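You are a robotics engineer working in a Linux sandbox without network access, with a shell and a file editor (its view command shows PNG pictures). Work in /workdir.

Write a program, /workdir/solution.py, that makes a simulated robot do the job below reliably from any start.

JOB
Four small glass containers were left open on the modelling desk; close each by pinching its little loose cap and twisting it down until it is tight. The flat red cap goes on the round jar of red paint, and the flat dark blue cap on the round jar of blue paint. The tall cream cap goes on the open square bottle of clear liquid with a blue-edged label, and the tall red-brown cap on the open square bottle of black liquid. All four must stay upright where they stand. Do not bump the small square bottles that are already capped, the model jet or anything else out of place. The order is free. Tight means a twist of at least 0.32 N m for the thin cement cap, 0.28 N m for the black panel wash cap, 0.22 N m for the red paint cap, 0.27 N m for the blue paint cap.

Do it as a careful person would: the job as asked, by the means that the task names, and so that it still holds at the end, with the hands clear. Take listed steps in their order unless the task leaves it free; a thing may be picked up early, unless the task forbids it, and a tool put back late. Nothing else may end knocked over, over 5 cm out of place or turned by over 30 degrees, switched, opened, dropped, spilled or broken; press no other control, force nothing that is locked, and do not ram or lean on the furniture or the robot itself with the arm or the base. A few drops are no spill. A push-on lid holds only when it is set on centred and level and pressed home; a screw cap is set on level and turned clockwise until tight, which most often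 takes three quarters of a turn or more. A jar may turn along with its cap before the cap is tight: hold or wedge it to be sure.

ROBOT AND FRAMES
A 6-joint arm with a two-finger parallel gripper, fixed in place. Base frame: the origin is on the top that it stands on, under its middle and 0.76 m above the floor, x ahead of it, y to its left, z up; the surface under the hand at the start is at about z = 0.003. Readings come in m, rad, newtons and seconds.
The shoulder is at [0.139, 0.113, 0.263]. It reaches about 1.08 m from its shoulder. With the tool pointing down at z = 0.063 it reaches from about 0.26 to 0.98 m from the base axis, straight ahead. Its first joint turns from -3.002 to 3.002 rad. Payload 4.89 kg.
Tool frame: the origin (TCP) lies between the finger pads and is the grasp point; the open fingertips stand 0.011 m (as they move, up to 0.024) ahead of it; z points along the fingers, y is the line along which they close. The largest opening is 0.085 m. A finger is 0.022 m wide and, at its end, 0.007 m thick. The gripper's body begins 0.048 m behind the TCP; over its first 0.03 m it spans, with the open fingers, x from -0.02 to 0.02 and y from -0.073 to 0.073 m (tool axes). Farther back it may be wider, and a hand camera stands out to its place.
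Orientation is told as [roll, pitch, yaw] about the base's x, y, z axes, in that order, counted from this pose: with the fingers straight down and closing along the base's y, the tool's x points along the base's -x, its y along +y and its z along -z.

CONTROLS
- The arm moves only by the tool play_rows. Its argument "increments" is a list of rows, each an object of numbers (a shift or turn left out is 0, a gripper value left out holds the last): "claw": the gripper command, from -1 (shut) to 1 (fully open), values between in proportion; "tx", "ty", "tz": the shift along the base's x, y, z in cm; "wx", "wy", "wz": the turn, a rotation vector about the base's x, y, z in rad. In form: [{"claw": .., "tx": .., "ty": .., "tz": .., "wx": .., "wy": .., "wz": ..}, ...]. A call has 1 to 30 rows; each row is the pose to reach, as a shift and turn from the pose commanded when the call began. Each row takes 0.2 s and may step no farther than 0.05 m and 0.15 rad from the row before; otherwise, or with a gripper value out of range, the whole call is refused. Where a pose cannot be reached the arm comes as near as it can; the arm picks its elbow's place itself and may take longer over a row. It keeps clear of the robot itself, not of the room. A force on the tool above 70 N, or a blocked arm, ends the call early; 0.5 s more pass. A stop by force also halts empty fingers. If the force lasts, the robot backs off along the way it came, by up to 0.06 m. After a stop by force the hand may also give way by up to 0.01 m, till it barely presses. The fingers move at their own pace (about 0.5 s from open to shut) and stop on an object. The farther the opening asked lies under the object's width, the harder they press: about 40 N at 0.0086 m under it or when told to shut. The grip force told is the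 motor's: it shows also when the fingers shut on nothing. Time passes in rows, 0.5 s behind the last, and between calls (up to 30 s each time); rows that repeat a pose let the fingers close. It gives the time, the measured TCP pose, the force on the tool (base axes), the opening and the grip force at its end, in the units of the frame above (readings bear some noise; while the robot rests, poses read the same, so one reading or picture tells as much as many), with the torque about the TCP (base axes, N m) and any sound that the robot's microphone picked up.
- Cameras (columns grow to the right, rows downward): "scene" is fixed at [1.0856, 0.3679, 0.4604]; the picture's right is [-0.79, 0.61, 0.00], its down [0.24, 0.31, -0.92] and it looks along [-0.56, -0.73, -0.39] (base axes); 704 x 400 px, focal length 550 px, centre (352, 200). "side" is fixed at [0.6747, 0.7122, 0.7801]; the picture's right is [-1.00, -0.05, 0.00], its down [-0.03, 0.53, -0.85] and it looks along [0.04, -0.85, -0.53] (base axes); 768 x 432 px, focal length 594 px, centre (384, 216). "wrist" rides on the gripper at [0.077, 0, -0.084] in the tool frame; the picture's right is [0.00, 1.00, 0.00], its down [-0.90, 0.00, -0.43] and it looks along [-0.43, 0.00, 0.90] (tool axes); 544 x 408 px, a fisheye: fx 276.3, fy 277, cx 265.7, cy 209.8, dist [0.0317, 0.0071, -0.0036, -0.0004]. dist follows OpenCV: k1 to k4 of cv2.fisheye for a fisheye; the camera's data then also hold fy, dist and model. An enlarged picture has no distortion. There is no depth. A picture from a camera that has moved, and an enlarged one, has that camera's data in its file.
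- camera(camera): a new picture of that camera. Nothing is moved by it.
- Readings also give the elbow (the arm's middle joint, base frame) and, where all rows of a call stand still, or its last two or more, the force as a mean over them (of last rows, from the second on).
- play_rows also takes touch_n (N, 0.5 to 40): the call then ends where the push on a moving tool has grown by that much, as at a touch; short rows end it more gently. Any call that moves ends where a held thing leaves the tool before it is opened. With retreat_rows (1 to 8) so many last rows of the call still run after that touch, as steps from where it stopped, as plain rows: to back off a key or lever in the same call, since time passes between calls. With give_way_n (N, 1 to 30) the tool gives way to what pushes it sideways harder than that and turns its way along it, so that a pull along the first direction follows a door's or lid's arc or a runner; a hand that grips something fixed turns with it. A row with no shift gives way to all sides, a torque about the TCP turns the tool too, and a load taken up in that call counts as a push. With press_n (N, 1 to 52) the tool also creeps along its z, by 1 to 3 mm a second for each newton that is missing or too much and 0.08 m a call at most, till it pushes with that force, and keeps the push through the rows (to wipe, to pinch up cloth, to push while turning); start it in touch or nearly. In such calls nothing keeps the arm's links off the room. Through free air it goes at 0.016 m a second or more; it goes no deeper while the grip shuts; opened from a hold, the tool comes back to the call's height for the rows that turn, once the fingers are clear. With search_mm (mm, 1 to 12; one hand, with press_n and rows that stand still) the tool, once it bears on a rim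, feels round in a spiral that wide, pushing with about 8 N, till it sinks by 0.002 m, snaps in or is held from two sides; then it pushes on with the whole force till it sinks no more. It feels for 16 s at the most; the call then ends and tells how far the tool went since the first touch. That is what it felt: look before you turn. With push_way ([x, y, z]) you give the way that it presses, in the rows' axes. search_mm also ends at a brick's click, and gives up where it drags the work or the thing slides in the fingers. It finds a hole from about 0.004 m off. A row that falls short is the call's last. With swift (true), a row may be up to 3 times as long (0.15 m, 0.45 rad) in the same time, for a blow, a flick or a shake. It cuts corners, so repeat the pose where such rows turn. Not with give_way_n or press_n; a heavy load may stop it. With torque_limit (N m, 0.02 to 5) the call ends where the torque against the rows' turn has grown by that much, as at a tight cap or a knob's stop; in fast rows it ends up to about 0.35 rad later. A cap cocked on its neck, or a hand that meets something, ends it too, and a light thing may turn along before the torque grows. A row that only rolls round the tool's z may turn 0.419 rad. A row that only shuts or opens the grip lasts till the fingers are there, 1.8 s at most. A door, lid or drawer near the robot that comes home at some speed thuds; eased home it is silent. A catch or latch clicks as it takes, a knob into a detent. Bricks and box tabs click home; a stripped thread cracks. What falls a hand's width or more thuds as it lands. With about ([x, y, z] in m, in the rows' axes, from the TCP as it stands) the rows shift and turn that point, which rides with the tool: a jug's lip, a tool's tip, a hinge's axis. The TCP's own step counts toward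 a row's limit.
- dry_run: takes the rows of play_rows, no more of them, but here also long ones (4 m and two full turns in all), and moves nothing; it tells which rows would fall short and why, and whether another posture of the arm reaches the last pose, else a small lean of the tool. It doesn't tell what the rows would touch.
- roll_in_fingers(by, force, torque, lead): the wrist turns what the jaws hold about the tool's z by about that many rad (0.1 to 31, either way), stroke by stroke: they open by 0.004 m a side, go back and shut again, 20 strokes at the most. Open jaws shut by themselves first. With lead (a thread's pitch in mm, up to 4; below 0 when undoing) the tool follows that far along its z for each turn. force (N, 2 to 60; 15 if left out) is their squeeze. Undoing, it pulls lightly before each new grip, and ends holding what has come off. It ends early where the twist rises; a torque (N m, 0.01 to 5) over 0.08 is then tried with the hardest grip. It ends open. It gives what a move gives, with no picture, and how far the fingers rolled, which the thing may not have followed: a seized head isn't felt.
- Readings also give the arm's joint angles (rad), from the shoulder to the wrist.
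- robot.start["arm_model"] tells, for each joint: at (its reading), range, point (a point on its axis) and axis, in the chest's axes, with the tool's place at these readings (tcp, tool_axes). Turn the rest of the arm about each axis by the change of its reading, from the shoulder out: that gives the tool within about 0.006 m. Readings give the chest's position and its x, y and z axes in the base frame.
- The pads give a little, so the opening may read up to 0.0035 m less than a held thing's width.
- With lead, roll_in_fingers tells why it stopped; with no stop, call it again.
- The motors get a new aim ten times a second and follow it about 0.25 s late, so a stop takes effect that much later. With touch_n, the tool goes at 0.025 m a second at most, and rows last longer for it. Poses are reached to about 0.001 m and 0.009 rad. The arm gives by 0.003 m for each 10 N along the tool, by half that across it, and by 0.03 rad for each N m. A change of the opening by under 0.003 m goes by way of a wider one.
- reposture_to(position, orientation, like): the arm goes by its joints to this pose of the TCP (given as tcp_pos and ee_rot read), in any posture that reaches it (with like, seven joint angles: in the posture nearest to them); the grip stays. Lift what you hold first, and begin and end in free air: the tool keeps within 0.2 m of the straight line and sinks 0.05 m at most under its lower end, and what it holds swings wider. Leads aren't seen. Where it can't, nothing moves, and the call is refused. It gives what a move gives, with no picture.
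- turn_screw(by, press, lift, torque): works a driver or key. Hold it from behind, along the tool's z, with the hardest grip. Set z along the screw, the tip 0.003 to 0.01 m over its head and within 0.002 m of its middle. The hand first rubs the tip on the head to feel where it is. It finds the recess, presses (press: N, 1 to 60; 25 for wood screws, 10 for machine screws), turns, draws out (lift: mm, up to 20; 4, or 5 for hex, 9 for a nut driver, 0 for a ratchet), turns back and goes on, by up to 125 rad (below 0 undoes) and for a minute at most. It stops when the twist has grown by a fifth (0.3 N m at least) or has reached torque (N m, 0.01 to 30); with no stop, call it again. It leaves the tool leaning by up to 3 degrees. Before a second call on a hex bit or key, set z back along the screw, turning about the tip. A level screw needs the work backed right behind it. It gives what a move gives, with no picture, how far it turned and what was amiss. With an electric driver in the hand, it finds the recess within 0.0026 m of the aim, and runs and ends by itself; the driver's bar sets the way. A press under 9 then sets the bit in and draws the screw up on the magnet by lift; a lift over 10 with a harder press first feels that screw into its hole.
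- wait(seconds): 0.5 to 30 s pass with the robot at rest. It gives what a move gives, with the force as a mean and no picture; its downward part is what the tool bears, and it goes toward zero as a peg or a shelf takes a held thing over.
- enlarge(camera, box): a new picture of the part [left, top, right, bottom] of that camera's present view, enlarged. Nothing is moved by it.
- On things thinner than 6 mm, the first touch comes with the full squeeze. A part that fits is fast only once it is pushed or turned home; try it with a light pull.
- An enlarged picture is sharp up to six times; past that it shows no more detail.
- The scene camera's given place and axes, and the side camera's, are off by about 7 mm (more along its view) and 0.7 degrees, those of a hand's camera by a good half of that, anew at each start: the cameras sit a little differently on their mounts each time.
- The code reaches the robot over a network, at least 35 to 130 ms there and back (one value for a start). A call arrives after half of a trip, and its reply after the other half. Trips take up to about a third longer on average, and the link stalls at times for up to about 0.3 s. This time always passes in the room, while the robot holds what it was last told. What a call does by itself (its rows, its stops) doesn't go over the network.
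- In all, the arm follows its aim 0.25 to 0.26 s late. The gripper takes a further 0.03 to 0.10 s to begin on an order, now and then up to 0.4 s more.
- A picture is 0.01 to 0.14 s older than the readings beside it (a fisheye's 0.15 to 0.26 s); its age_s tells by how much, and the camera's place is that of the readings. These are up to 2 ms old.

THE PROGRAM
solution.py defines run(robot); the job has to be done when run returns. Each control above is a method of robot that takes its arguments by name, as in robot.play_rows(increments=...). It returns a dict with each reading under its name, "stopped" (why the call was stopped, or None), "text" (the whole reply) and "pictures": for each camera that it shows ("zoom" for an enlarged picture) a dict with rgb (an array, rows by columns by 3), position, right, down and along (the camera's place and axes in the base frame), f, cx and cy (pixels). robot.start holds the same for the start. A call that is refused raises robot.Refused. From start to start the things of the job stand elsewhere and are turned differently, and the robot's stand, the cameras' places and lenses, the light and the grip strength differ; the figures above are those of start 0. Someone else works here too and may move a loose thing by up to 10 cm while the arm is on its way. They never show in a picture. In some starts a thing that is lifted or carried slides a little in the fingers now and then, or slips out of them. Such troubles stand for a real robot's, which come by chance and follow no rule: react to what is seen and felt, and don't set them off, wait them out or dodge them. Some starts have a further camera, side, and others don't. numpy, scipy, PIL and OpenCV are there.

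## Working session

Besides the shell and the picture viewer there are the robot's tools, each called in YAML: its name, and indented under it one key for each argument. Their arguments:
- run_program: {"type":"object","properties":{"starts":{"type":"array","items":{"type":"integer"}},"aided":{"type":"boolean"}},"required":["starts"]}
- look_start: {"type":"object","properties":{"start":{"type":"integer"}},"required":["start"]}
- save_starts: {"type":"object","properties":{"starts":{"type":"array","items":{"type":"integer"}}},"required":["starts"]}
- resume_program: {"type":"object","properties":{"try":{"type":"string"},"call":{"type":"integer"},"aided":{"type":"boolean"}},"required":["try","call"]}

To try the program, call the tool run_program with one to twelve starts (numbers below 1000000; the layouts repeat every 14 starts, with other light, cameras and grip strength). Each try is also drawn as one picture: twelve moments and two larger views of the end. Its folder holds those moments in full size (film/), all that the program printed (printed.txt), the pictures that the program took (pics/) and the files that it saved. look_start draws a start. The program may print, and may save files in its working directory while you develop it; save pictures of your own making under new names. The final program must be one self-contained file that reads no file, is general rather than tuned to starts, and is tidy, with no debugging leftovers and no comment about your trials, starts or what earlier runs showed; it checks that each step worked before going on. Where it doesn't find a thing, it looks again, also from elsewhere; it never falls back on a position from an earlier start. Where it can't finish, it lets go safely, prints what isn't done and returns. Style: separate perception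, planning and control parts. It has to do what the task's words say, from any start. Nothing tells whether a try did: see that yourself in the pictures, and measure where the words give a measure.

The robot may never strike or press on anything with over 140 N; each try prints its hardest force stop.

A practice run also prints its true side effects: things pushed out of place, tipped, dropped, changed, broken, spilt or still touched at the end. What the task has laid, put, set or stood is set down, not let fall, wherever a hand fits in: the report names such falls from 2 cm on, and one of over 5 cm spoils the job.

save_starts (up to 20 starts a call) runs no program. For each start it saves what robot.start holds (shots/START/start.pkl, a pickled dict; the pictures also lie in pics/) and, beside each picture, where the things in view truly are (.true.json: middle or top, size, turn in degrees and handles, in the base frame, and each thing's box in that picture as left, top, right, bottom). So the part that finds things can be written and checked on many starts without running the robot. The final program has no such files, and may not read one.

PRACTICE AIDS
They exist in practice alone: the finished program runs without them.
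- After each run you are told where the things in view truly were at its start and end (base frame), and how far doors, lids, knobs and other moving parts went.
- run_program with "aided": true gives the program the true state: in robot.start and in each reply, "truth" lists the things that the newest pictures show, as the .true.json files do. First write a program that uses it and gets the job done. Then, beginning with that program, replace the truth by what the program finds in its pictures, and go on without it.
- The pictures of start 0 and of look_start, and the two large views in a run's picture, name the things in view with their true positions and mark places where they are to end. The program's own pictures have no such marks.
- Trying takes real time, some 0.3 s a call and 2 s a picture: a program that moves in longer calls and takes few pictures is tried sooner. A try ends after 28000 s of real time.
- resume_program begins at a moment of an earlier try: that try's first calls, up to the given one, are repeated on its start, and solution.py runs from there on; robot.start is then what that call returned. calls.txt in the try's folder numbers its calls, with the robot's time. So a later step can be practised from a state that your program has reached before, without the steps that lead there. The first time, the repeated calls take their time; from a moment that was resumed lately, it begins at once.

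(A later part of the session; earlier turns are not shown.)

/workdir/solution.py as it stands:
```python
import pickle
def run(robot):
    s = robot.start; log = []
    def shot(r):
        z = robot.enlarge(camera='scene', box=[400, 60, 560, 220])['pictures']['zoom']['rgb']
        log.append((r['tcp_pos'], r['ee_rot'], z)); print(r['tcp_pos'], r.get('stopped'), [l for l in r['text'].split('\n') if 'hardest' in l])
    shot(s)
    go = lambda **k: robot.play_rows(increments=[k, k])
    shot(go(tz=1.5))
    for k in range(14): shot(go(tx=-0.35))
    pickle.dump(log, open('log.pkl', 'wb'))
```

```bash
cd /workdir && ls && wc -l parts/*.py && cat build.sh && df -h . | tail -1 && ls runs | tail -20
```

```text
__pycache__
build.sh
data
dev
old
parts
pics
runs
shots
solution.py
start0
tmp
   16 parts/p0_head.py
  259 parts/p1_geometry.py
  149 parts/p2_room.py
  147 parts/p3_stereo.py
  160 parts/p4_things.py
  191 parts/p6_planning.py
  190 parts/p7_arm.py
  542 parts/p8_task.py
 1654 total
cd /workdir; cat parts/p*.py $@ > solution.py; python -m py_compile solution.py
/dev/vda        252G  2.7G   79G   4% /
027_start54
027_start55
028_start43
028_start44
028_start47
028_start49
028_start51
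028_start53
028_start54
028_start55
029_start100
029_start101
029_start102
029_start103
029_start104
029_start105
029_start106
031_start105
032_start105
033_start105
```

```bash
cd /workdir && cat parts/p0_head.py parts/p1_geometry.py parts/p2_room.py | head -c 29000
```

```text
"""Puts the four loose caps on their containers and twists them tight."""

import itertools
from contextlib import suppress
from dataclasses import dataclass, replace

import cv2
import numpy as np
from scipy import ndimage
from scipy.optimize import least_squares
from scipy.sparse import coo_matrix
from scipy.sparse.csgraph import connected_components
from scipy.spatial import cKDTree
from scipy.spatial.transform import Rotation


# ======================================================================================
# Geometry: rotations, cameras, and the shapes of the arm and the hand
# ======================================================================================

UP = np.array([0.0, 0.0, 1.0])
FINGERS_DOWN = np.diag([-1.0, 1.0, -1.0])
FULL_OPENING = 0.085


def unit(v):
    v = np.asarray(v, float)
    return v / np.maximum(np.linalg.norm(v, axis=-1, keepdims=True), 1e-12)


def wrap(angle):
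    return (angle + np.pi) % (2 * np.pi) - np.pi


def dot(a, b):
    return (a * b).sum(-1)


def turn(vector):
    vector = np.asarray(vector, float)
    return Rotation.from_rotvec(vector.reshape(-1, 3)).as_matrix().reshape(vector.shape + (3,))


def turn_between(a, b):
    """The rotation vector that takes the axes a to the axes b."""
    return Rotation.from_matrix(b @ a.T).as_rotvec()


def heading(angle):
    return np.stack([np.cos(angle), np.sin(angle), np.zeros_like(angle)], -1)


def tool_axes(yaw, pitch=0.0, bank=0.0):
    """Fingers down and the camera looking along yaw, leant within the pads' plane (pitch) and across it (bank)."""
    about_x, about_y, about_z = (turn(np.multiply.outer(angle, axis)) for angle, axis in zip((bank, pitch, yaw), np.eye(3)))
    return about_z @ FINGERS_DOWN @ about_x @ about_y


def at_height(point, z):
    return np.array([point[0], point[1], z])


def circle(centre, radius, count, axis=UP):
    """Points of a circle and their outward directions."""
    first = unit(np.cross(axis, UP if abs(axis[2]) < 0.9 else [0.0, -1.0, 0.0]))
    angles = np.linspace(0, 2 * np.pi, count, endpoint=False)
    outward = np.outer(np.cos(angles), first) + np.outer(np.sin(angles), np.cross(axis, first))
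    return centre + radius * outward, outward


class View:
    """A picture with the pose and the lens of its camera."""

    def __init__(self, picture, hand=None):
        self.rgb = np.ascontiguousarray(picture["rgb"])
        self.given_position = np.array(picture["position"], float)
        axes = np.array([picture["right"], picture["down"], picture["along"]], float).T
        self.given_axes = Rotation.from_matrix(axes).as_matrix()
        self.position, self.axes = self.given_position, self.given_axes
        self.focal = np.array([picture["f"], picture.get("fy", picture["f"])], float)
        self.dist = np.array(picture["dist"], float) if picture.get("model") == "fisheye" else None
        self.centre = np.array([picture["cx"], picture["cy"]], float) - 0.5
        self.size = np.array(self.rgb.shape[1::-1])
        self.clear = np.ones(self.rgb.shape[:2], bool) if hand is None else ~self._hidden_by(*hand)

    def _hidden_by(self, position, axes, opening):
        """The pixels that show the hand, what is between its fingers, or the rim of the lens."""
        pixels = self.pixels()
        rays, lens = self.rays(pixels) @ axes, (self.position - position) @ axes
        hidden = np.linalg.norm(pixels - self.centre, axis=-1) > (np.inf if self.dist is None else 1.08 * self.focal[0])
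        for _, x, _, y, z in hand_boxes(opening):
            if 0 < x < lens[0]:
                points = lens + rays * (x + 0.002 - lens[0]) / np.minimum(rays[..., :1], -1e-6)
                hidden |= (abs(points[..., 1]) < y + 0.003) & (points[..., 2] < z + 0.004)
        return hidden

    def hide(self, centres, radii):
        """Marks what lies behind these balls as not seen."""
        clear = self.clear.astype(np.uint8)
        for centre, radius in zip(centres, radii):
            depth = (centre - self.position) @ self.axes[:, 2]
            if depth > radius:
                cv2.circle(clear, self.project(centre).astype(int), int(self.focal[0] * radius / depth) + 6, 0, -1)
        self.clear = clear > 0
        return self

    def pixels(self):
        return np.stack(np.meshgrid(*map(np.arange, self.size)), -1)

    def remount(self, correction):
        """Applies a shift and a turn, in the camera's own axes, to its given pose."""
        self.position = self.given_position + self.given_axes @ correction[:3]
        self.axes = self.given_axes @ turn(correction[3:6])
        return self

    def _bend(self, angle):
        k, square = self.dist, angle * angle
        return 1 + square * (k[0] + square * (k[1] + square * (k[2] + square * k[3])))

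    def project(self, points):
        local = (np.asarray(points) - self.position) @ self.axes
        across, depth = local[..., :2], local[..., 2:]
        if self.dist is None:
            plane = across / np.maximum(depth, 1e-4)
        else:
            radius = np.hypot(across[..., :1], across[..., 1:]) + 1e-9
            angle = np.minimum(np.arctan2(radius, depth), 1.5)
            plane = across / radius * angle * self._bend(angle)
        return plane * self.focal + self.centre

    def local_rays(self, pixels):
        plane = (np.asarray(pixels, float) - self.centre) / self.focal
        if self.dist is None:
            return unit(np.concatenate([plane, np.ones_like(plane[..., :1])], -1))
        radius = np.hypot(plane[..., :1], plane[..., 1:]) + 1e-9
        angle = radius
        for _ in range(6):
            angle = radius / self._bend(angle)
        return np.concatenate([plane / radius * np.sin(angle), np.cos(angle)], -1)

    def rays(self, pixels):
        return self.local_rays(pixels) @ self.axes.T

    def inside(self, pixels, border=0):
        return ((pixels >= border) & (pixels <= self.size - 1 - border)).all(-1)


def sample(image, pixels):
    """Bilinear values of an image at an array of pixels."""
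    pixels = np.asarray(pixels, np.float32)
    flat = pixels.reshape(-1, 2)
    padded = np.resize(flat, (-(-len(flat) // 256), 256, 2))
    values = cv2.remap(image, padded, None, cv2.INTER_LINEAR, borderMode=cv2.BORDER_REPLICATE)
    return values.reshape((-1,) + image.shape[2:])[:len(flat)].reshape(pixels.shape[:-1] + image.shape[2:])


def knuckle(opening):
    """Tool y and z of the pivot that carries a finger."""
    swing = opening / 2 - 0.0057
    return 0.0132 + swing, np.sqrt(0.0575 ** 2 - swing ** 2) - 0.0775


def tip_ahead(opening):
    """How far the fingertips stand ahead of the TCP."""
    return knuckle(opening)[1] + 0.0445


def hand_boxes(opening):
    """The hand as boxes (x from, x to, |y| from, |y| to, z of the front) that reach back to the wrist."""
    y, z = knuckle(opening)
    pad = opening / 2
    elbow_y = 0.060 + 0.09 * opening
    links = [(y + 0.024 + share * (elbow_y - y - 0.018), z - 0.001 - 0.040 * max(share - 0.25, 0))
             for share in (0.0, 0.25, 0.5, 0.75, 1.0)]
    return np.array([(-0.011, 0.011, pad, pad + 0.0075, z + 0.0445),
                     (-0.011, 0.011, pad, pad + 0.0140, z + 0.0390),
                     (-0.020, 0.020, pad, y + 0.0080, z + 0.0080),
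                     (-0.020, 0.020, 0.0, y + 0.0080, -0.048),
                     (-0.020, 0.020, 0.0, 0.045, -0.060),
                     (-0.038, 0.038, 0.0, 0.038, -0.088),
                     (-0.056, 0.0, 0.0, 0.020, -0.074),
                     (0.060, 0.102, 0.0, 0.018, -0.076)]
                    + [(-0.015, 0.015, pad, outer, front) for outer, front in links])


def hand_clearance(points, position, axes, boxes):
    """The least distance from the hand's boxes to any of the points (x, y, z, doubt), with its doubt added."""
    x, y, z = np.float32((points[:, :3] - position) @ axes).T
    back, front, inner, outer, ahead = np.float32(boxes).T[:, :, None]
    dx = np.maximum(np.maximum(back - x, x - front), 0)
    dy = np.maximum(np.maximum(inner - abs(y), abs(y) - outer), 0)
    dz = np.maximum(z - ahead, 0)
    return (np.sqrt((dx * dx + dy * dy + dz * dz).min(0)) + points[:, 3]).min(initial=1.0)


HAND_BALLS = np.array([(0, 0, -0.125, 0.040), (0, 0, -0.090, 0.042), (-0.042, 0, -0.098, 0.030),
                       (0.082, 0, -0.097, 0.024), (0.052, 0, -0.115, 0.016), (0, 0, 0.010, 0.022)]
                      + [(0, side * y, z, radius) for side in (-1, 1) for y, z, radius in
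                         ((0.052, -0.078, 0.018), (0.040, -0.045, 0.024), (0.018, -0.020, 0.024), (0.020, 0.010, 0.016))])


class Linkage:
    """Closed-form kinematics of the arm with its elbow up, sized from the arm's own model.

    A posture is (x, y, z of the TCP, lean about x, lean about y, angle of the last joint).
    """

    def __init__(self, start):
        model = start["arm_model"]
        chest, chest_axes = np.array(start["chest position"]), np.array(start["chest axes"]).T
        base, shoulder, _, elbow, wrist1, wrist2, wrist3 = np.array(model["point"]) @ chest_axes.T + chest
        left = chest_axes @ model["axis"][1]
        link = chest_axes @ model["axis"][5]
        wrist3 = wrist2 + link * ((wrist3 - wrist2) @ link)
        self.base = base
        self.offsets = [(point - base) @ left for point in (shoulder, elbow, wrist2)]
        self.upper_arm = np.linalg.norm(np.cross(elbow - shoulder, left))
        self.forearm = np.linalg.norm(wrist1 - elbow)
        self.wrist = np.linalg.norm(wrist3 - wrist2)
        self.hand = np.linalg.norm(chest_axes @ model["tcp"] + chest - wrist3)
        self.roll_limit = min(abs(end) for end in model["range"][6]) - 0.2

    def _joints(self, position, along):
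        """Points and axes of the six joints, and the slack left in the arm's reach."""
        wrist3 = position - self.hand * along
        out = wrist3 - self.base
        radius = np.hypot(out[..., 0], out[..., 1])
        aside = np.arcsin(np.minimum(self.offsets[2] / radius, 1.0))
        left = heading(np.arctan2(out[..., 1], out[..., 0]) - aside + np.pi / 2)
        link = unit(np.cross(along, left))
        wrist2 = wrist3 - self.wrist * link
        wrist1 = wrist2 - (self.offsets[2] - self.offsets[1]) * left
        root = self.base + self.offsets[1] * left
        span = np.linalg.norm(wrist1 - root, axis=-1, keepdims=True)
        ahead = (wrist1 - root) / span
        part = (self.upper_arm ** 2 - self.forearm ** 2 + span ** 2) / (2 * span)
        elbow = root + part * ahead + np.sqrt(np.maximum(self.upper_arm ** 2 - part ** 2, 0)) * np.cross(ahead, left)
        slack = np.min([self.upper_arm + self.forearm - span[..., 0], span[..., 0] - 0.12, (radius - self.offsets[2]) / 6], axis=0)
        return (self.base, self.base + self.offsets[0] * left, elbow, wrist1, wrist2, wrist3), \
               (UP, left, left, left, link, along), slack

    def _roll(self, position, axes):
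        left = self._joints(position, axes[..., 2])[1][1]
        return np.arctan2(dot(np.cross(left, axes[..., 1]), axes[..., 2]), dot(left, axes[..., 1]))

    def posture(self, position, axes):
        tilt = np.cross(-UP, axes[..., 2])
        lean = unit(tilt) * np.arctan2(np.linalg.norm(tilt, axis=-1), -axes[..., 2, 2])[..., None]
        return np.concatenate([position, lean[..., :2], self._roll(position, axes)[..., None]], -1)

    def pose(self, posture):
        position, axes = posture[..., :3], turn(posture[..., 3:] * [1, 1, 0]) @ FINGERS_DOWN
        return position, axes @ turn((posture[..., 5] - self._roll(position, axes))[..., None] * UP)

    def balls(self, position, axes):
        """Centres and radii of balls that cover the arm and the hand, and how far the arm is from its limits and from itself."""
        (_, shoulder, elbow, wrist1, wrist2, wrist3), (_, left, _, _, link, along), slack = \
            self._joints(position, axes[..., 2])
        outer_elbow = elbow + (self.offsets[0] - self.offsets[1]) * left
        forearm = elbow + 0.09 * unit(wrist1 - elbow)
        tubes = ((shoulder, outer_elbow, 0.059, 0.059, 9), (outer_elbow + 0.015 * left, elbow, 0.060, 0.060, 6),
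                 (elbow, forearm, 0.060, 0.042, 4), (forearm, wrist1, 0.041, 0.041, 12),
                 (wrist1 - 0.036 * left, wrist2, 0.041, 0.042, 7), (wrist2 - 0.020 * link, wrist3, 0.043, 0.043, 4),
                 (wrist3 - 0.020 * along, wrist3 + 0.085 * along, 0.043, 0.043, 4))
        centres = [np.linspace(a, b, count, axis=-2) for a, b, _, _, count in tubes]
        radii = [np.linspace(first, last, count) for _, _, first, last, count in tubes]
        hand = position[..., None, :] + HAND_BALLS[:, :3] @ np.swapaxes(axes, -1, -2)
        trunk = np.concatenate([centres[0], np.linspace(self.base - 0.12 * UP, shoulder, 4, axis=-2)], -2)
        apart = np.linalg.norm(hand[..., None, :] - trunk[..., None, :, :], axis=-1) - HAND_BALLS[:, 3:] - 0.06
        own_room = np.minimum(2 * slack, apart.min((-2, -1)))
        return np.concatenate(centres + [hand], -2), np.concatenate(radii + [HAND_BALLS[:, 3]]), own_room

    def jacobian(self, position, axes):
        points, joint_axes, _ = self._joints(position, axes[:, 2])
        return np.vstack([np.cross(joint_axes, position - np.array(points)).T, np.transpose(joint_axes)])
# ======================================================================================
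# Perception of the room: the desk lamp and the work mat
# ======================================================================================

# The shape of the lamp, about the spot under its shade: two arms of twin rods, and the shade.
LAMP_JOINTS = np.array([(-0.196, -0.332, 0.020), (-0.234, -0.209, 0.497), (-0.046, 0.034, 0.307)])
ROD_RADIUS = 0.0053
ROD_OFFSET = np.array([0.0062, 0.0015, 0.0])
SHADE_AXIS = np.array([(0.0, 0.052, 0.300), (0.0, -0.050, 0.260)])
SHADE_PROFILE = ((0.0, 0.027), (0.2, 0.029), (0.35, 0.046), (0.5, 0.060), (0.7, 0.074), (0.85, 0.081), (1.0, 0.086))


def shade_surface(per_ring, rings):
    """Points on the lamp's shade and their outward directions, in the lamp's own frame."""
    back, rim = SHADE_AXIS
    axis, shares = unit(rim - back), np.linspace(0, 1, rings)
    radii = np.interp(shares, *np.transpose(SHADE_PROFILE))
    slopes = np.gradient(radii, shares * np.linalg.norm(rim - back))
    parts = []
    for share, radius, slope in [*zip(shares, radii, slopes), (0, radii[0], 2), (1, radii[-1], -0.6), (1, radii[-1], -2.5)]:
        points, outward = circle(back + share * (rim - back), radius, per_ring, axis)
        parts.append((points, unit(outward - slope * axis)))
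    return tuple(np.vstack(part) for part in zip(*parts))


def lamp_surface():
    """Points all round the lamp, in its own frame; the shade is squared off, which keeps the arm well away from its rim."""
    rods = [circle(centre + side * ROD_OFFSET, ROD_RADIUS, 8, unit(b - a))[0]
            for a, b in zip(LAMP_JOINTS, LAMP_JOINTS[1:]) for centre in np.linspace(a, b, 80) for side in (-1, 1)]
    knobs = [circle(joint + [side, 0, 0], 0.012, 12, np.eye(3)[0])[0] for joint in LAMP_JOINTS for side in (-0.014, 0.014)]
    shade, axis = shade_surface(120, 21)[0], unit(SHADE_AXIS[1] - SHADE_AXIS[0])
    outward = np.cross(axis, np.cross(shade - SHADE_AXIS[0], axis))
    bulge = 1 / np.linalg.norm(unit(np.c_[outward[:, 0], np.hypot(*outward.T[1:])]), 7, axis=1, keepdims=True) - 1
    return np.vstack(rods + knobs + [shade + bulge * outward])


def placed(points, places, shift=1.0):
    """The points at each of the places (x, y, yaw)."""
    x, y, yaw = np.atleast_2d(places).T[:, :, None]
    c, s = np.cos(yaw), np.sin(yaw)
    return np.stack(np.broadcast_arrays(c * points[:, 0] - s * points[:, 1] + shift * x,
                                        s * points[:, 0] + c * points[:, 1] + shift * y, points[:, 2]), -1)


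def darkness(view):
    """How black each pixel is, and whether it shows the room."""
    value = view.rgb.max(2).astype(np.float32)
    level = np.log(value + 6) - np.log(np.percentile(value, 90))
    dark = np.dstack([np.clip((-0.6 - level) / 1.0, 0, 1), view.clear]).astype(np.float32)
    dark[[0, -1], :, 1] = dark[:, [0, -1], 1] = 0
    return dark


def lamp_outline(view, places, count):
    """For each place, points on the lamp's outline in this view and the outward directions there."""
    points, outward = (placed(part, places, shift) for part, shift in zip(shade_surface(count, 9), (1.0, 0.0)))
    facing = dot(unit(view.position - points), outward)
    grazing = np.argpartition(abs(facing), count, axis=1)[:, :count, None]
    parts = [(np.take_along_axis(points, grazing, 1), np.take_along_axis(outward, grazing, 1))]
    for a, b in zip(LAMP_JOINTS, LAMP_JOINTS[1:]):
        centres = placed(np.linspace(a, b, count // 3 + 2)[1:-1], places)
        aside = unit(np.cross(placed(np.array([b - a]), places, 0.0), centres - view.position))
        half = ROD_RADIUS + abs(dot(aside, placed(ROD_OFFSET[None], places, 0.0)))[..., None]
        parts += [(centres + side * half * aside, side * aside) for side in (-1, 1)]
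    return (np.concatenate(part, 1) for part in zip(*parts))


def lamp_match(view, dark, places, count, reach, shifts):
    """How well the lamp at each place explains the black shapes in a view that may be off by any of the shifts."""
    points, outward = lamp_outline(view, places, count)
    inner, outer = (view.project(points + step * outward) for step in (-min(reach, ROD_RADIUS), reach))
    scores = []
    for shift in shifts:
        (within, inner_clear), (beyond, outer_clear) = (np.moveaxis(sample(dark, p + shift), -1, 0) for p in (inner, outer))
        evidence = inner_clear * (outer_clear * (within - beyond) + 0.4 * (within - 1.2))
        scores.append(evidence.mean(1) - 0.0004 * shift @ shift)
    return np.max(scores, axis=0)


def best_lamp_place(views, places, stages):
    """Narrows the places down in stages of (outline points, reach, shift step, kept places, step to their neighbours)."""
    darks = [darkness(view) for view in views]
    neighbours = np.array(list(itertools.product((-1, 0, 1), repeat=3))) * [1, 1, 3]
    for count, reach, shift_step, kept, step in stages:
        shifts = level_grid(np.zeros(3), 12.5, shift_step)[..., :2].reshape(-1, 2)
        shifts = shifts[np.linalg.norm(shifts, axis=1) < 13]
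        scores = np.concatenate([sum(lamp_match(view, dark, batch, count, reach, shifts) for view, dark in zip(views, darks))
                                 for batch in np.array_split(places, len(places) // 500 + 1)])
        best = np.argsort(-scores)[:kept]
        places = np.unique((places[best, None] + step * neighbours).reshape(-1, 3).round(5), axis=0)
    return places[0], scores.max()


def wall_behind(places):
    """For places of the lamp, the plane (normal, offset) just behind its foot, which is clamped to the desk's back edge."""
    normal = heading(np.atleast_2d(places)[:, 2] + np.pi / 2)
    return np.c_[normal, 0.02 - dot(normal, placed(LAMP_JOINTS[:1], places)[:, 0])]


def find_lamp(views, mat, mat_yaw):
    """The rough place (x, y, yaw) of the black desk lamp, which stands about square to the mat, or None."""
    spots = level_grid(at_height(mat, SHADE_AXIS[:, 2].mean()), 0.8, 0.02).reshape(-1, 3)
    black, light = np.zeros((2, len(spots)), bool)
    for view in views:
        pixels = view.project(spots)
        dark, clear = sample(cv2.blur(darkness(view), (15, 15)), pixels).T
        black |= view.inside(pixels) & (dark > 0.75)
        light |= view.inside(pixels) & (dark < 0.05) & (clear > 0.99) & (view.dist is None)
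    yaws = mat_yaw + np.radians(np.add.outer(np.arange(0, 360, 90), np.arange(-8, 9, 4))).ravel()
    places = np.array([(x, y, yaw) for x, y, _ in spots[black & ~light] for yaw in yaws]).reshape(-1, 3)
    places = places[(wall_behind(places) @ np.array([[0, 0, 0, 1], [*mat, 1]]).T > 0.2).all(1)]
    if not len(places):
        return None
    place, match = best_lamp_place(views, places, ((18, 0.014, 8, 150, 0.009), (24, 0.008, 4, 30, 0.005),
                                                   (36, 0.005, 3, 10, 0.003), (48, 0.004, 2, 1, 0.0)))
    return place if match > 0.1 else None


def refine_lamp(views, rough):
    """The place of the lamp near a rough one, from views whose poses are exact."""
    places = rough + np.array(list(itertools.product(np.arange(-3, 4), repeat=3))) * [0.008, 0.008, 0.024]
    return best_lamp_place(views, places, ((24, 0.008, 13, 20, 0.004), (48, 0.005, 13, 10, 0.002),
                                           (60, 0.004, 13, 5, 0.001), (60, 0.004, 13, 1, 0.0)))[0]


def mat_mask(view):
    hue, saturation, value = cv2.cvtColor(cv2.GaussianBlur(view.rgb, (0, 0), 1), cv2.COLOR_RGB2HSV).transpose(2, 0, 1)
    return (hue > 98) & (hue < 122) & (saturation > 150) & (value > 50)


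def find_mat(views, desk_level):
    """The middle of the blue work mat and the direction of its long side."""
    cell = 0.01
    grid = np.stack(np.meshgrid(np.arange(-0.3, 1.3, cell), np.arange(-1.0, 1.0, cell), [desk_level], indexing="ij"), -1)[:, :, 0]
    blue = np.zeros(grid.shape[:2], bool)
    for view in views:
        pixels = view.project(grid)
        blue |= view.inside(pixels) & (sample(mat_mask(view).astype(np.float32), pixels) > 0.5)
    labels, count = ndimage.label(ndimage.binary_closing(blue, iterations=2))
    if not count:
        return None
    sizes = np.bincount(labels.ravel())[1:]
    if sizes.max() * cell ** 2 < 0.012:
        return None
    largest = grid[labels == sizes.argmax() + 1].mean(0)
    parts = [k + 1 for k, size in enumerate(sizes)
             if size > 0.15 * sizes.max() and np.linalg.norm(grid[labels == k + 1].mean(0) - largest) < 0.35]
    middle, sides, degrees = cv2.minAreaRect(grid[np.isin(labels, parts)][:, :2].astype(np.float32))
    return at_height(middle, desk_level), np.radians(degrees + (90 if sides[1] > sides[0] else 0))
```

```bash
cd /workdir && cat parts/p3_stereo.py parts/p4_things.py | head -c 29000
```

```text
# ======================================================================================
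# Perception of depth: the mount of the hand's camera and the shape of the clutter
# ======================================================================================


def grey(view):
    return cv2.cvtColor(view.rgb, cv2.COLOR_RGB2GRAY)


def ray_gaps(starts_a, rays_a, starts_b, rays_b):
    """By what angle two rays miss each other, and where they come closest."""
    base, normal = starts_b - starts_a, np.cross(rays_a, rays_b)
    square = np.maximum(dot(normal, normal), 1e-9)
    far_a, far_b = dot(np.cross(base, rays_b), normal) / square, dot(np.cross(base, rays_a), normal) / square
    miss = dot(base, normal) / np.sqrt(square) / np.hypot(far_a, far_b)
    return miss, starts_a + far_a[..., None] * rays_a, np.minimum(far_a, far_b)


def matched_features(views):
    """Pairs of views and of rays, in each camera's own axes, that show the same spot."""
    sift, features = cv2.SIFT_create(900, contrastThreshold=0.02), []
    for view in views:
        clear = cv2.erode(view.clear.astype(np.uint8), np.ones((9, 9)))
        spots, marks = sift.detectAndCompute(cv2.resize(grey(view), None, fx=2, fy=2, interpolation=cv2.INTER_CUBIC),
                                             cv2.resize(clear, None, fx=2, fy=2))
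        sharp = [k for k, spot in enumerate(spots) if spot.size < 24]
        pixels = (np.array([spots[k].pt for k in sharp]).reshape(-1, 2) - 0.75) / 2
        features.append((view.local_rays(pixels), marks[sharp] if sharp else None))
    pairs = []
    for a, b in itertools.combinations(range(len(views)), 2):
        (rays_a, marks_a), (rays_b, marks_b) = features[a], features[b]
        if min(len(rays_a), len(rays_b)) < 10 or not 0.04 < np.linalg.norm(views[a].position - views[b].position) < 0.4:
            continue
        found = [(best.queryIdx, best.trainIdx) for best, second in cv2.BFMatcher().knnMatch(marks_a, marks_b, k=2)
                 if best.distance < 0.72 * second.distance]
        first, other = np.array(found, int).reshape(-1, 2).T
        miss, points, far = ray_gaps(views[a].position, rays_a[first] @ views[a].axes.T,
                                     views[b].position, rays_b[other] @ views[b].axes.T)
        good = (abs(miss) < 0.06) & (far > 0.1) & (points[:, 2] > -0.08) & (points[:, 2] < 0.2)
        pairs += [(a, b, *rays_a[i], *rays_b[j]) for i, j in zip(first[good], other[good])]
    return np.array(pairs).reshape(-1, 8)


def find_mount(views):
    """The correction to the given pose of the hand's camera that makes the rays of matched features meet."""
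    pairs = matched_features(views)
    positions = np.array([view.given_position for view in views])
    axes = np.array([view.given_axes for view in views])

    def misses(correction):
        starts, turned = positions + axes @ correction[:3], axes @ turn(correction[3:])
        a, b = pairs[:, :2].T.astype(int)
        return ray_gaps(starts[a], (turned[a] @ pairs[:, 2:5, None])[..., 0],
                        starts[b], (turned[b] @ pairs[:, 5:8, None])[..., 0])[0]

    correction = np.zeros(6)
    for scale in (0.01, 0.003, 0.001):
        correction = least_squares(lambda guess: np.r_[misses(guess), 0.05 * guess], correction,
                                   loss="cauchy", f_scale=scale).x
    return correction, int((abs(misses(correction)) < 0.002).sum())


class Plumb:
    """The fine detail of a view, as a camera at the same spot would see it that points straight down."""

    WINDOW = (7, 7)

    def __init__(self, view, focal):
        self.position, self.focal = view.position, focal
        rays = view.rays(view.pixels()[::8, ::8][view.clear[::8, ::8]])
        spots = (focal * rays[:, :2] / np.maximum(-rays[:, 2:], 0.01)).clip(-focal, focal)
        self.corner = np.floor(spots.min(0))
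        across = np.stack(np.meshgrid(*map(np.arange, self.corner, spots.max(0))), -1) / focal
        rays = np.dstack([across, -np.ones(across.shape[:2])])
        pixels = view.project(view.position + rays)
        seen = view.inside(pixels) & (sample(view.clear.astype(np.float32), pixels) > 0.99)
        self.seen = cv2.erode(seen.astype(np.uint8), np.ones(self.WINDOW), borderValue=0)
        blur = 0.55 * max(view.focal[0] / focal, 1.0)
        image = np.log(sample(cv2.GaussianBlur(grey(view).astype(np.float32), (0, 0), blur), pixels) + 25)
        detail = image - cv2.GaussianBlur(image, (0, 0), 2.0)
        self.detail = self.seen * detail / np.sqrt(cv2.blur(detail * detail, self.WINDOW) + 0.004 ** 2)
        slopes = [np.int16(1000 * cv2.Sobel(image, -1, *way, scale=1 / 8)) for way in ((1, 0), (0, 1))]
        self.edges = np.nonzero(cv2.Canny(*slopes, 10, 18, L2gradient=True) * self.seen)
        self.rays = rays[self.edges]

    def likeness(self, other, z):
        """At each edge pixel, how well the other view agrees if it lies at height z, and whether that view sees it."""
        scale = (self.position[2] - z) / (other.position[2] - z)
        shift = self.focal * (self.position - other.position)[:2] / (other.position[2] - z) + scale * self.corner - other.corner
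        seen = other.seen[tuple((scale * self.edges[k] + shift[1 - k]).astype(int).clip(0, other.seen.shape[k] - 1) for k in (0, 1))]
        detail = cv2.warpAffine(other.detail, np.c_[scale * np.eye(2), shift], self.detail.shape[::-1],
                                flags=cv2.WARP_INVERSE_MAP | cv2.INTER_LINEAR)
        return cv2.blur(detail * self.detail, self.WINDOW)[self.edges].clip(0, 1) * seen, seen

    def edge_points(self, others, highest):
        """Where the edges lie in space, as far as the other views agree on it beyond doubt."""
        base = np.median([np.linalg.norm(other.position - self.position) for other in others])
        nearness = np.arange(1 / (self.position[2] + 0.015), 1 / (self.position[2] - highest), 1 / (self.focal * base))
        scores = np.zeros((len(nearness), len(self.rays)), np.float32)
        for level, z in enumerate(self.position[2] - 1 / nearness):
            alike, seen = np.sum([self.likeness(other, z) for other in others], axis=0)
            scores[level] = alike / np.maximum(seen + 0.3, 2.3)
        best, each = scores.argmax(0).clip(1, len(nearness) - 2), np.arange(len(self.rays))
        below, peak, above = (scores[best + k, each] for k in (-1, 0, 1))
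        rival = np.where(abs(np.arange(len(nearness))[:, None] - best) > 4, scores, 0).max(0)
        sure = (peak > 0.4) & (peak > rival + 0.05) & (peak > np.maximum(below, above))
        level = best[sure] + 0.5 * (above - below)[sure] / (2 * peak - above - below)[sure]
        return self.position + self.rays[sure] / np.interp(level, np.arange(len(nearness)), nearness)[:, None]


def edge_cloud(views, focal, highest, tolerance, witnesses):
    """Points on the edges of things, kept if so many further views find them as well."""
    plumbs = [Plumb(view, focal) for view in views]
    clouds = []
    for plumb in plumbs:
        others = sorted(plumbs, key=lambda other: np.linalg.norm(other.position - plumb.position))[1:6]
        clouds.append(plumb.edge_points(others, highest))
    points = np.vstack(clouds)
    votes = sum(np.isfinite(cKDTree(cloud * [1, 1, 0.5]).query(points * [1, 1, 0.5], distance_upper_bound=tolerance)[0])
                for cloud in clouds)
    return points[votes > witnesses]


def tidied(cloud):
    """The cloud, thinned out and rid of lone specks; a fourth column tells how far a sparse point may be doubted."""
    _, first, counts = np.unique(np.floor(cloud / 0.0015), axis=0, return_index=True, return_counts=True)
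    points = cloud[first]
    links = cKDTree(points).query_pairs(0.007, output_type="ndarray").T
    _, clumps = connected_components(coo_matrix((np.ones(links.shape[1]), links), shape=(len(points),) * 2), directed=False)
    solid = cKDTree(points[np.bincount(clumps, counts)[clumps] >= 40])
    points = points[np.isfinite(solid.query(points, distance_upper_bound=0.013)[0])]
    density = cKDTree(cloud * [1, 1, 0.6]).query_ball_point(points * [1, 1, 0.6], 0.003, return_length=True)
    return np.c_[points, 0.010 * np.maximum(1 - density / 16, 0)]


def find_wall(cloud, rough):
    """The plane of the outermost long line of raised edges behind a rough plane, or that plane if there is none."""
    behind = cloud[(abs(cloud[:, :3] @ rough[:3] + rough[3] + 0.045) < 0.055) & (cloud[:, 2] > 0.02), :3]
    lines = []
    for normal in turn(np.outer(np.radians(np.arange(-4, 4.1, 0.25)), UP)) @ rough[:3]:
        cells = np.unique(np.c_[np.round(behind @ normal / 0.003), np.round(behind @ np.cross(normal, UP) / 0.01)], axis=0)
        offsets, lengths = np.unique(cells[:, 0], return_counts=True)
        if lengths.max(initial=0) >= 15:
            lines.append(((lengths ** 2).sum(), np.r_[normal, -0.003 * offsets[lengths > 0.6 * lengths.max()].min() - 0.003]))
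    return max(lines, key=lambda line: line[0])[1] if lines else rough


# ======================================================================================
# Perception of the things of the job: round outlines at known heights, told apart by colour
# ======================================================================================


@dataclass(frozen=True)
class Kind:
    """A thing's size, its round edges as (height, radius), and the tints of its middle and its rim."""
    name: str
    radius: float
    shoulder: float
    height: float
    rings: tuple
    tints: tuple


@dataclass(frozen=True)
class Job:
    """A cap and its container, how far the tight cap reaches down over the neck, and the twist that makes it tight."""
    cap: Kind
    container: Kind
    overlap: float
    torque: float

    def seat(self, foot):
        """Where the foot of the tight cap lies when the container's foot is here."""
        return foot + (self.container.height - self.overlap) * UP


FLAT_CAP, TALL_CAP = (0.0155, 0.013, 0.013), (0.0135, 0.026, 0.026)
JAR, BOTTLE = (0.016, 0.033, 0.042), (0.026, 0.036, 0.050)
JAR_RINGS = ((0.0286, 0.0156), (0.0296, 0.0122))
JOBS = (
    Job(Kind("red paint cap", *FLAT_CAP, ((0.0116, 0.0155),), ((0.68, 0.10, -0.75), (0.68, 0.15, -0.75))),
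        Kind("red paint jar", *JAR, JAR_RINGS, ((0.12, -0.34, -0.42), (0.63, 0.00, -0.95))), 0.009, 0.22),
    Job(Kind("blue paint cap", *FLAT_CAP, ((0.0112, 0.0155),), ((-0.20, 0.34, -0.85), (-0.22, 0.38, -0.85))),
        Kind("blue paint jar", *JAR, JAR_RINGS, ((0.10, -0.32, -0.44), (-0.11, 0.24, -0.87))), 0.009, 0.27),
    Job(Kind("black panel wash cap", *TALL_CAP, ((0.0249, 0.0135),), ((0.36, -0.01, -0.90), (0.32, 0.07, -0.85))),
        Kind("black panel wash", *BOTTLE, ((0.0275, 0.0167), (0.0335, 0.0096)),
             ((0.01, 0.00, -1.80), (0.00, -0.02, -1.15))), 0.010, 0.28),
    Job(Kind("thin cement cap", *TALL_CAP, ((0.0259, 0.0135),), ((0.07, -0.18, -0.06), (0.07, -0.18, -0.06))),
        Kind("thin cement", *BOTTLE, ((0.0264, 0.0167),), ((-0.04, -0.03, -0.35), (-0.07, -0.03, -0.46))), 0.010, 0.32))


def level_grid(middle, half, cell):
    steps = np.arange(-int(half / cell), int(half / cell) + 1) * cell
    return middle + np.stack(np.meshgrid(steps, steps, [0.0]), -1)[:, :, 0]


def seen_from_above(view, points):
    """The pixels of the points, and whether the view shows them steeply from above."""
    pixels, toward = view.project(points), view.position - points
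    steep = toward[..., 2] ** 2 > (0.25 if view.dist is None else 0.5) * dot(toward, toward)
    return pixels, view.inside(pixels, 2) & steep & (sample(view.clear.astype(np.float32), pixels) > 0.99)


def edge_field(view, grid):
    """The view's edges on a level grid as two maps of their doubled direction, and a map of where it sees the grid."""
    pixels, seen = seen_from_above(view, grid)
    image = np.log(sample(cv2.GaussianBlur(view.rgb.astype(np.float32), (0, 0), 0.6), pixels) + 20)
    dx, dy = cv2.Sobel(image, -1, 1, 0, scale=1 / 8), cv2.Sobel(image, -1, 0, 1, scale=1 / 8)
    strength = np.sqrt((dx * dx + dy * dy).sum(-1))
    weight = seen / (strength * (strength + 0.03) + 1e-9)
    return np.dstack([(dx * dx - dy * dy).sum(-1) * weight, (2 * dx * dy).sum(-1) * weight, seen]).astype(np.float32)


def ring_match(field, radius):
    """At each cell, how well the edges follow a ring of this radius (in cells) around it."""
    x, y = np.meshgrid(*[np.arange(-int(radius) - 3, int(radius) + 4)] * 2)
    ring = np.exp(-0.5 * ((np.hypot(x, y) - radius) / 0.8) ** 2)
    ring, angle = ring / ring.sum(), 2 * np.arctan2(y, x)
    cosine, sine, seen = (cv2.filter2D(field[..., k], -1, ring * part, borderType=cv2.BORDER_CONSTANT)
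                          for k, part in enumerate((np.cos(angle), np.sin(angle), 1.0)))
    return (cosine + sine) / np.hypot(seen, 0.7)


def white_of(views):
    """The colour that the white paper has in this light."""
    colours = np.vstack([view.rgb[view.clear][::7] for view in views]).astype(float)
    colours = colours[(colours.max(1) < 245) & (colours.min(1) > 0.6 * colours.max(1))]
    return np.median(colours[colours.sum(1) > np.percentile(colours.sum(1), 65)], axis=0)


def tint(views, white, points):
    """Redness, blueness and lightness, against white, of what the views show at the points."""
    tints = []
    for view in views:
        pixels, seen = seen_from_above(view, points)
        if seen.mean() > 0.6:
            red, green, blue = np.log((np.median(sample(view.rgb, pixels[seen]), axis=0) + 8) / (white + 8))
            tints.append((red - green, blue - green, green))
    return np.median(tints, axis=0) if tints else np.full(3, np.inf)


def resemblance(views, white, kind, foot, match):
    """How much a thing whose outline matches so well here is like this kind, colours and all; 1 at the most."""
    height, radius = kind.rings[0]
    rounds = [circle(foot + height * UP, share * radius, 24)[0] for share in (0.25, 0.5, 0.87)]
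    seen = [tint(views, white, np.vstack(rounds[:2])), tint(views, white, rounds[2])]
    tolerances = np.array([(0.05, 0.05, 0.30), (0.12, 0.12, 0.35)]) + np.abs(kind.tints) @ [(0.4, 0, 0), (0, 0.4, 0), (0.04, 0.04, 0.25)]
    return match ** 2 * np.exp(-0.5 * ((np.subtract(seen, kind.tints) / tolerances) ** 2).max())


def outline_match(views, rings, middle, half, cell):
    """For feet on a level grid, how well the views show these rings above them."""
    return np.mean([ring_match(sum(edge_field(view, level_grid(middle + height * UP, half, cell)) for view in views), radius / cell)
                    for height, radius in rings], axis=0)


def likely_spots(views, white, kind, middle, half):
    """The spots where wide views may show a thing of this kind, the likeliest first."""
    match = outline_match(views, kind.rings[:1], middle, half, 0.0013)
    peaks = (match == ndimage.maximum_filter(match, 13)) & (match > 0.08)
    strongest = np.argsort(-match[peaks])[:60]
    spots = level_grid(middle, half, 0.0013)[peaks][strongest]
    worth = np.array([resemblance(views, white, kind, *found) for found in zip(spots, match[peaks][strongest])])
    return [spots[k] for k in np.argsort(-worth)[:4] if worth[k] > 0.015]


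def vertex(below, peak, above):
    """Where the parabola through three evenly spaced values peaks, in steps from the middle one."""
    return float(np.clip(0.5 * (above - below) / max(2 * peak - above - below, 1e-9), -1, 1))


def fit_on_level(views, kind, near):
    """The foot, as high as the given one, at which a thing of this kind fits close views best, and how well."""
    cell, margin = 0.0003, 55
    match = outline_match(views, kind.rings, near, 0.03, cell)[margin:-margin, margin:-margin]
    row, column = np.add(np.unravel_index(match[1:-1, 1:-1].argmax(), np.subtract(match.shape, 2)), 1)
    cells = np.array([column + vertex(*match[row, column - 1:column + 2]), row + vertex(*match[row - 1:row + 2, column])])
    return near + np.r_[(cells - len(match) // 2) * cell, 0], match[row, column]


def fit_in_space(views, kind, near):
    """The foot at which a thing of this kind fits close views from several sides best, and how well."""
    step = 0.0012
    fits = [fit_on_level(views, kind, near + k * step * UP) for k in range(-7, 8)]
    best = 1 + np.argmax([match for _, match in fits[1:-1]])
    return fit_on_level(views, kind, fits[best][0] + step * vertex(*[match for _, match in fits[best - 1:best + 2]]) * UP)


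def identify(views, white, kind, near):
    """The foot of the thing that close views show near here, if it is more like this kind than like any other, or None."""
    foot, match = fit_in_space(views, kind, near)
    rivals = [resemblance(views, white, other, *fit_on_level(views, other, at_height(foot, near[2])))
              for job in JOBS for other in (job.cap, job.container) if other is not kind]
    return foot if match > 0.37 and resemblance(views, white, kind, foot, match) > max(0.05, *rivals) else None


def belongs_to(points, kind, foot):
    """Which of the points lie on a thing of this kind that stands here."""
    return (np.linalg.norm(points[:, :2] - foot[:2], axis=1) < kind.radius + 0.007) & (points[:, 2] < foot[2] + kind.height + 0.007)


def hull_of(kind, foot):
    """Points (x, y, z, doubt) round a thing of this kind that stands here."""
    rounds = [(kind.shoulder / 2, kind.radius), (kind.shoulder, kind.radius), (kind.height, 0.013)]
    return np.pad(np.vstack([circle(foot + height * UP, radius, 48)[0] for height, radius in rounds]), ((0, 0), (0, 1)))
```

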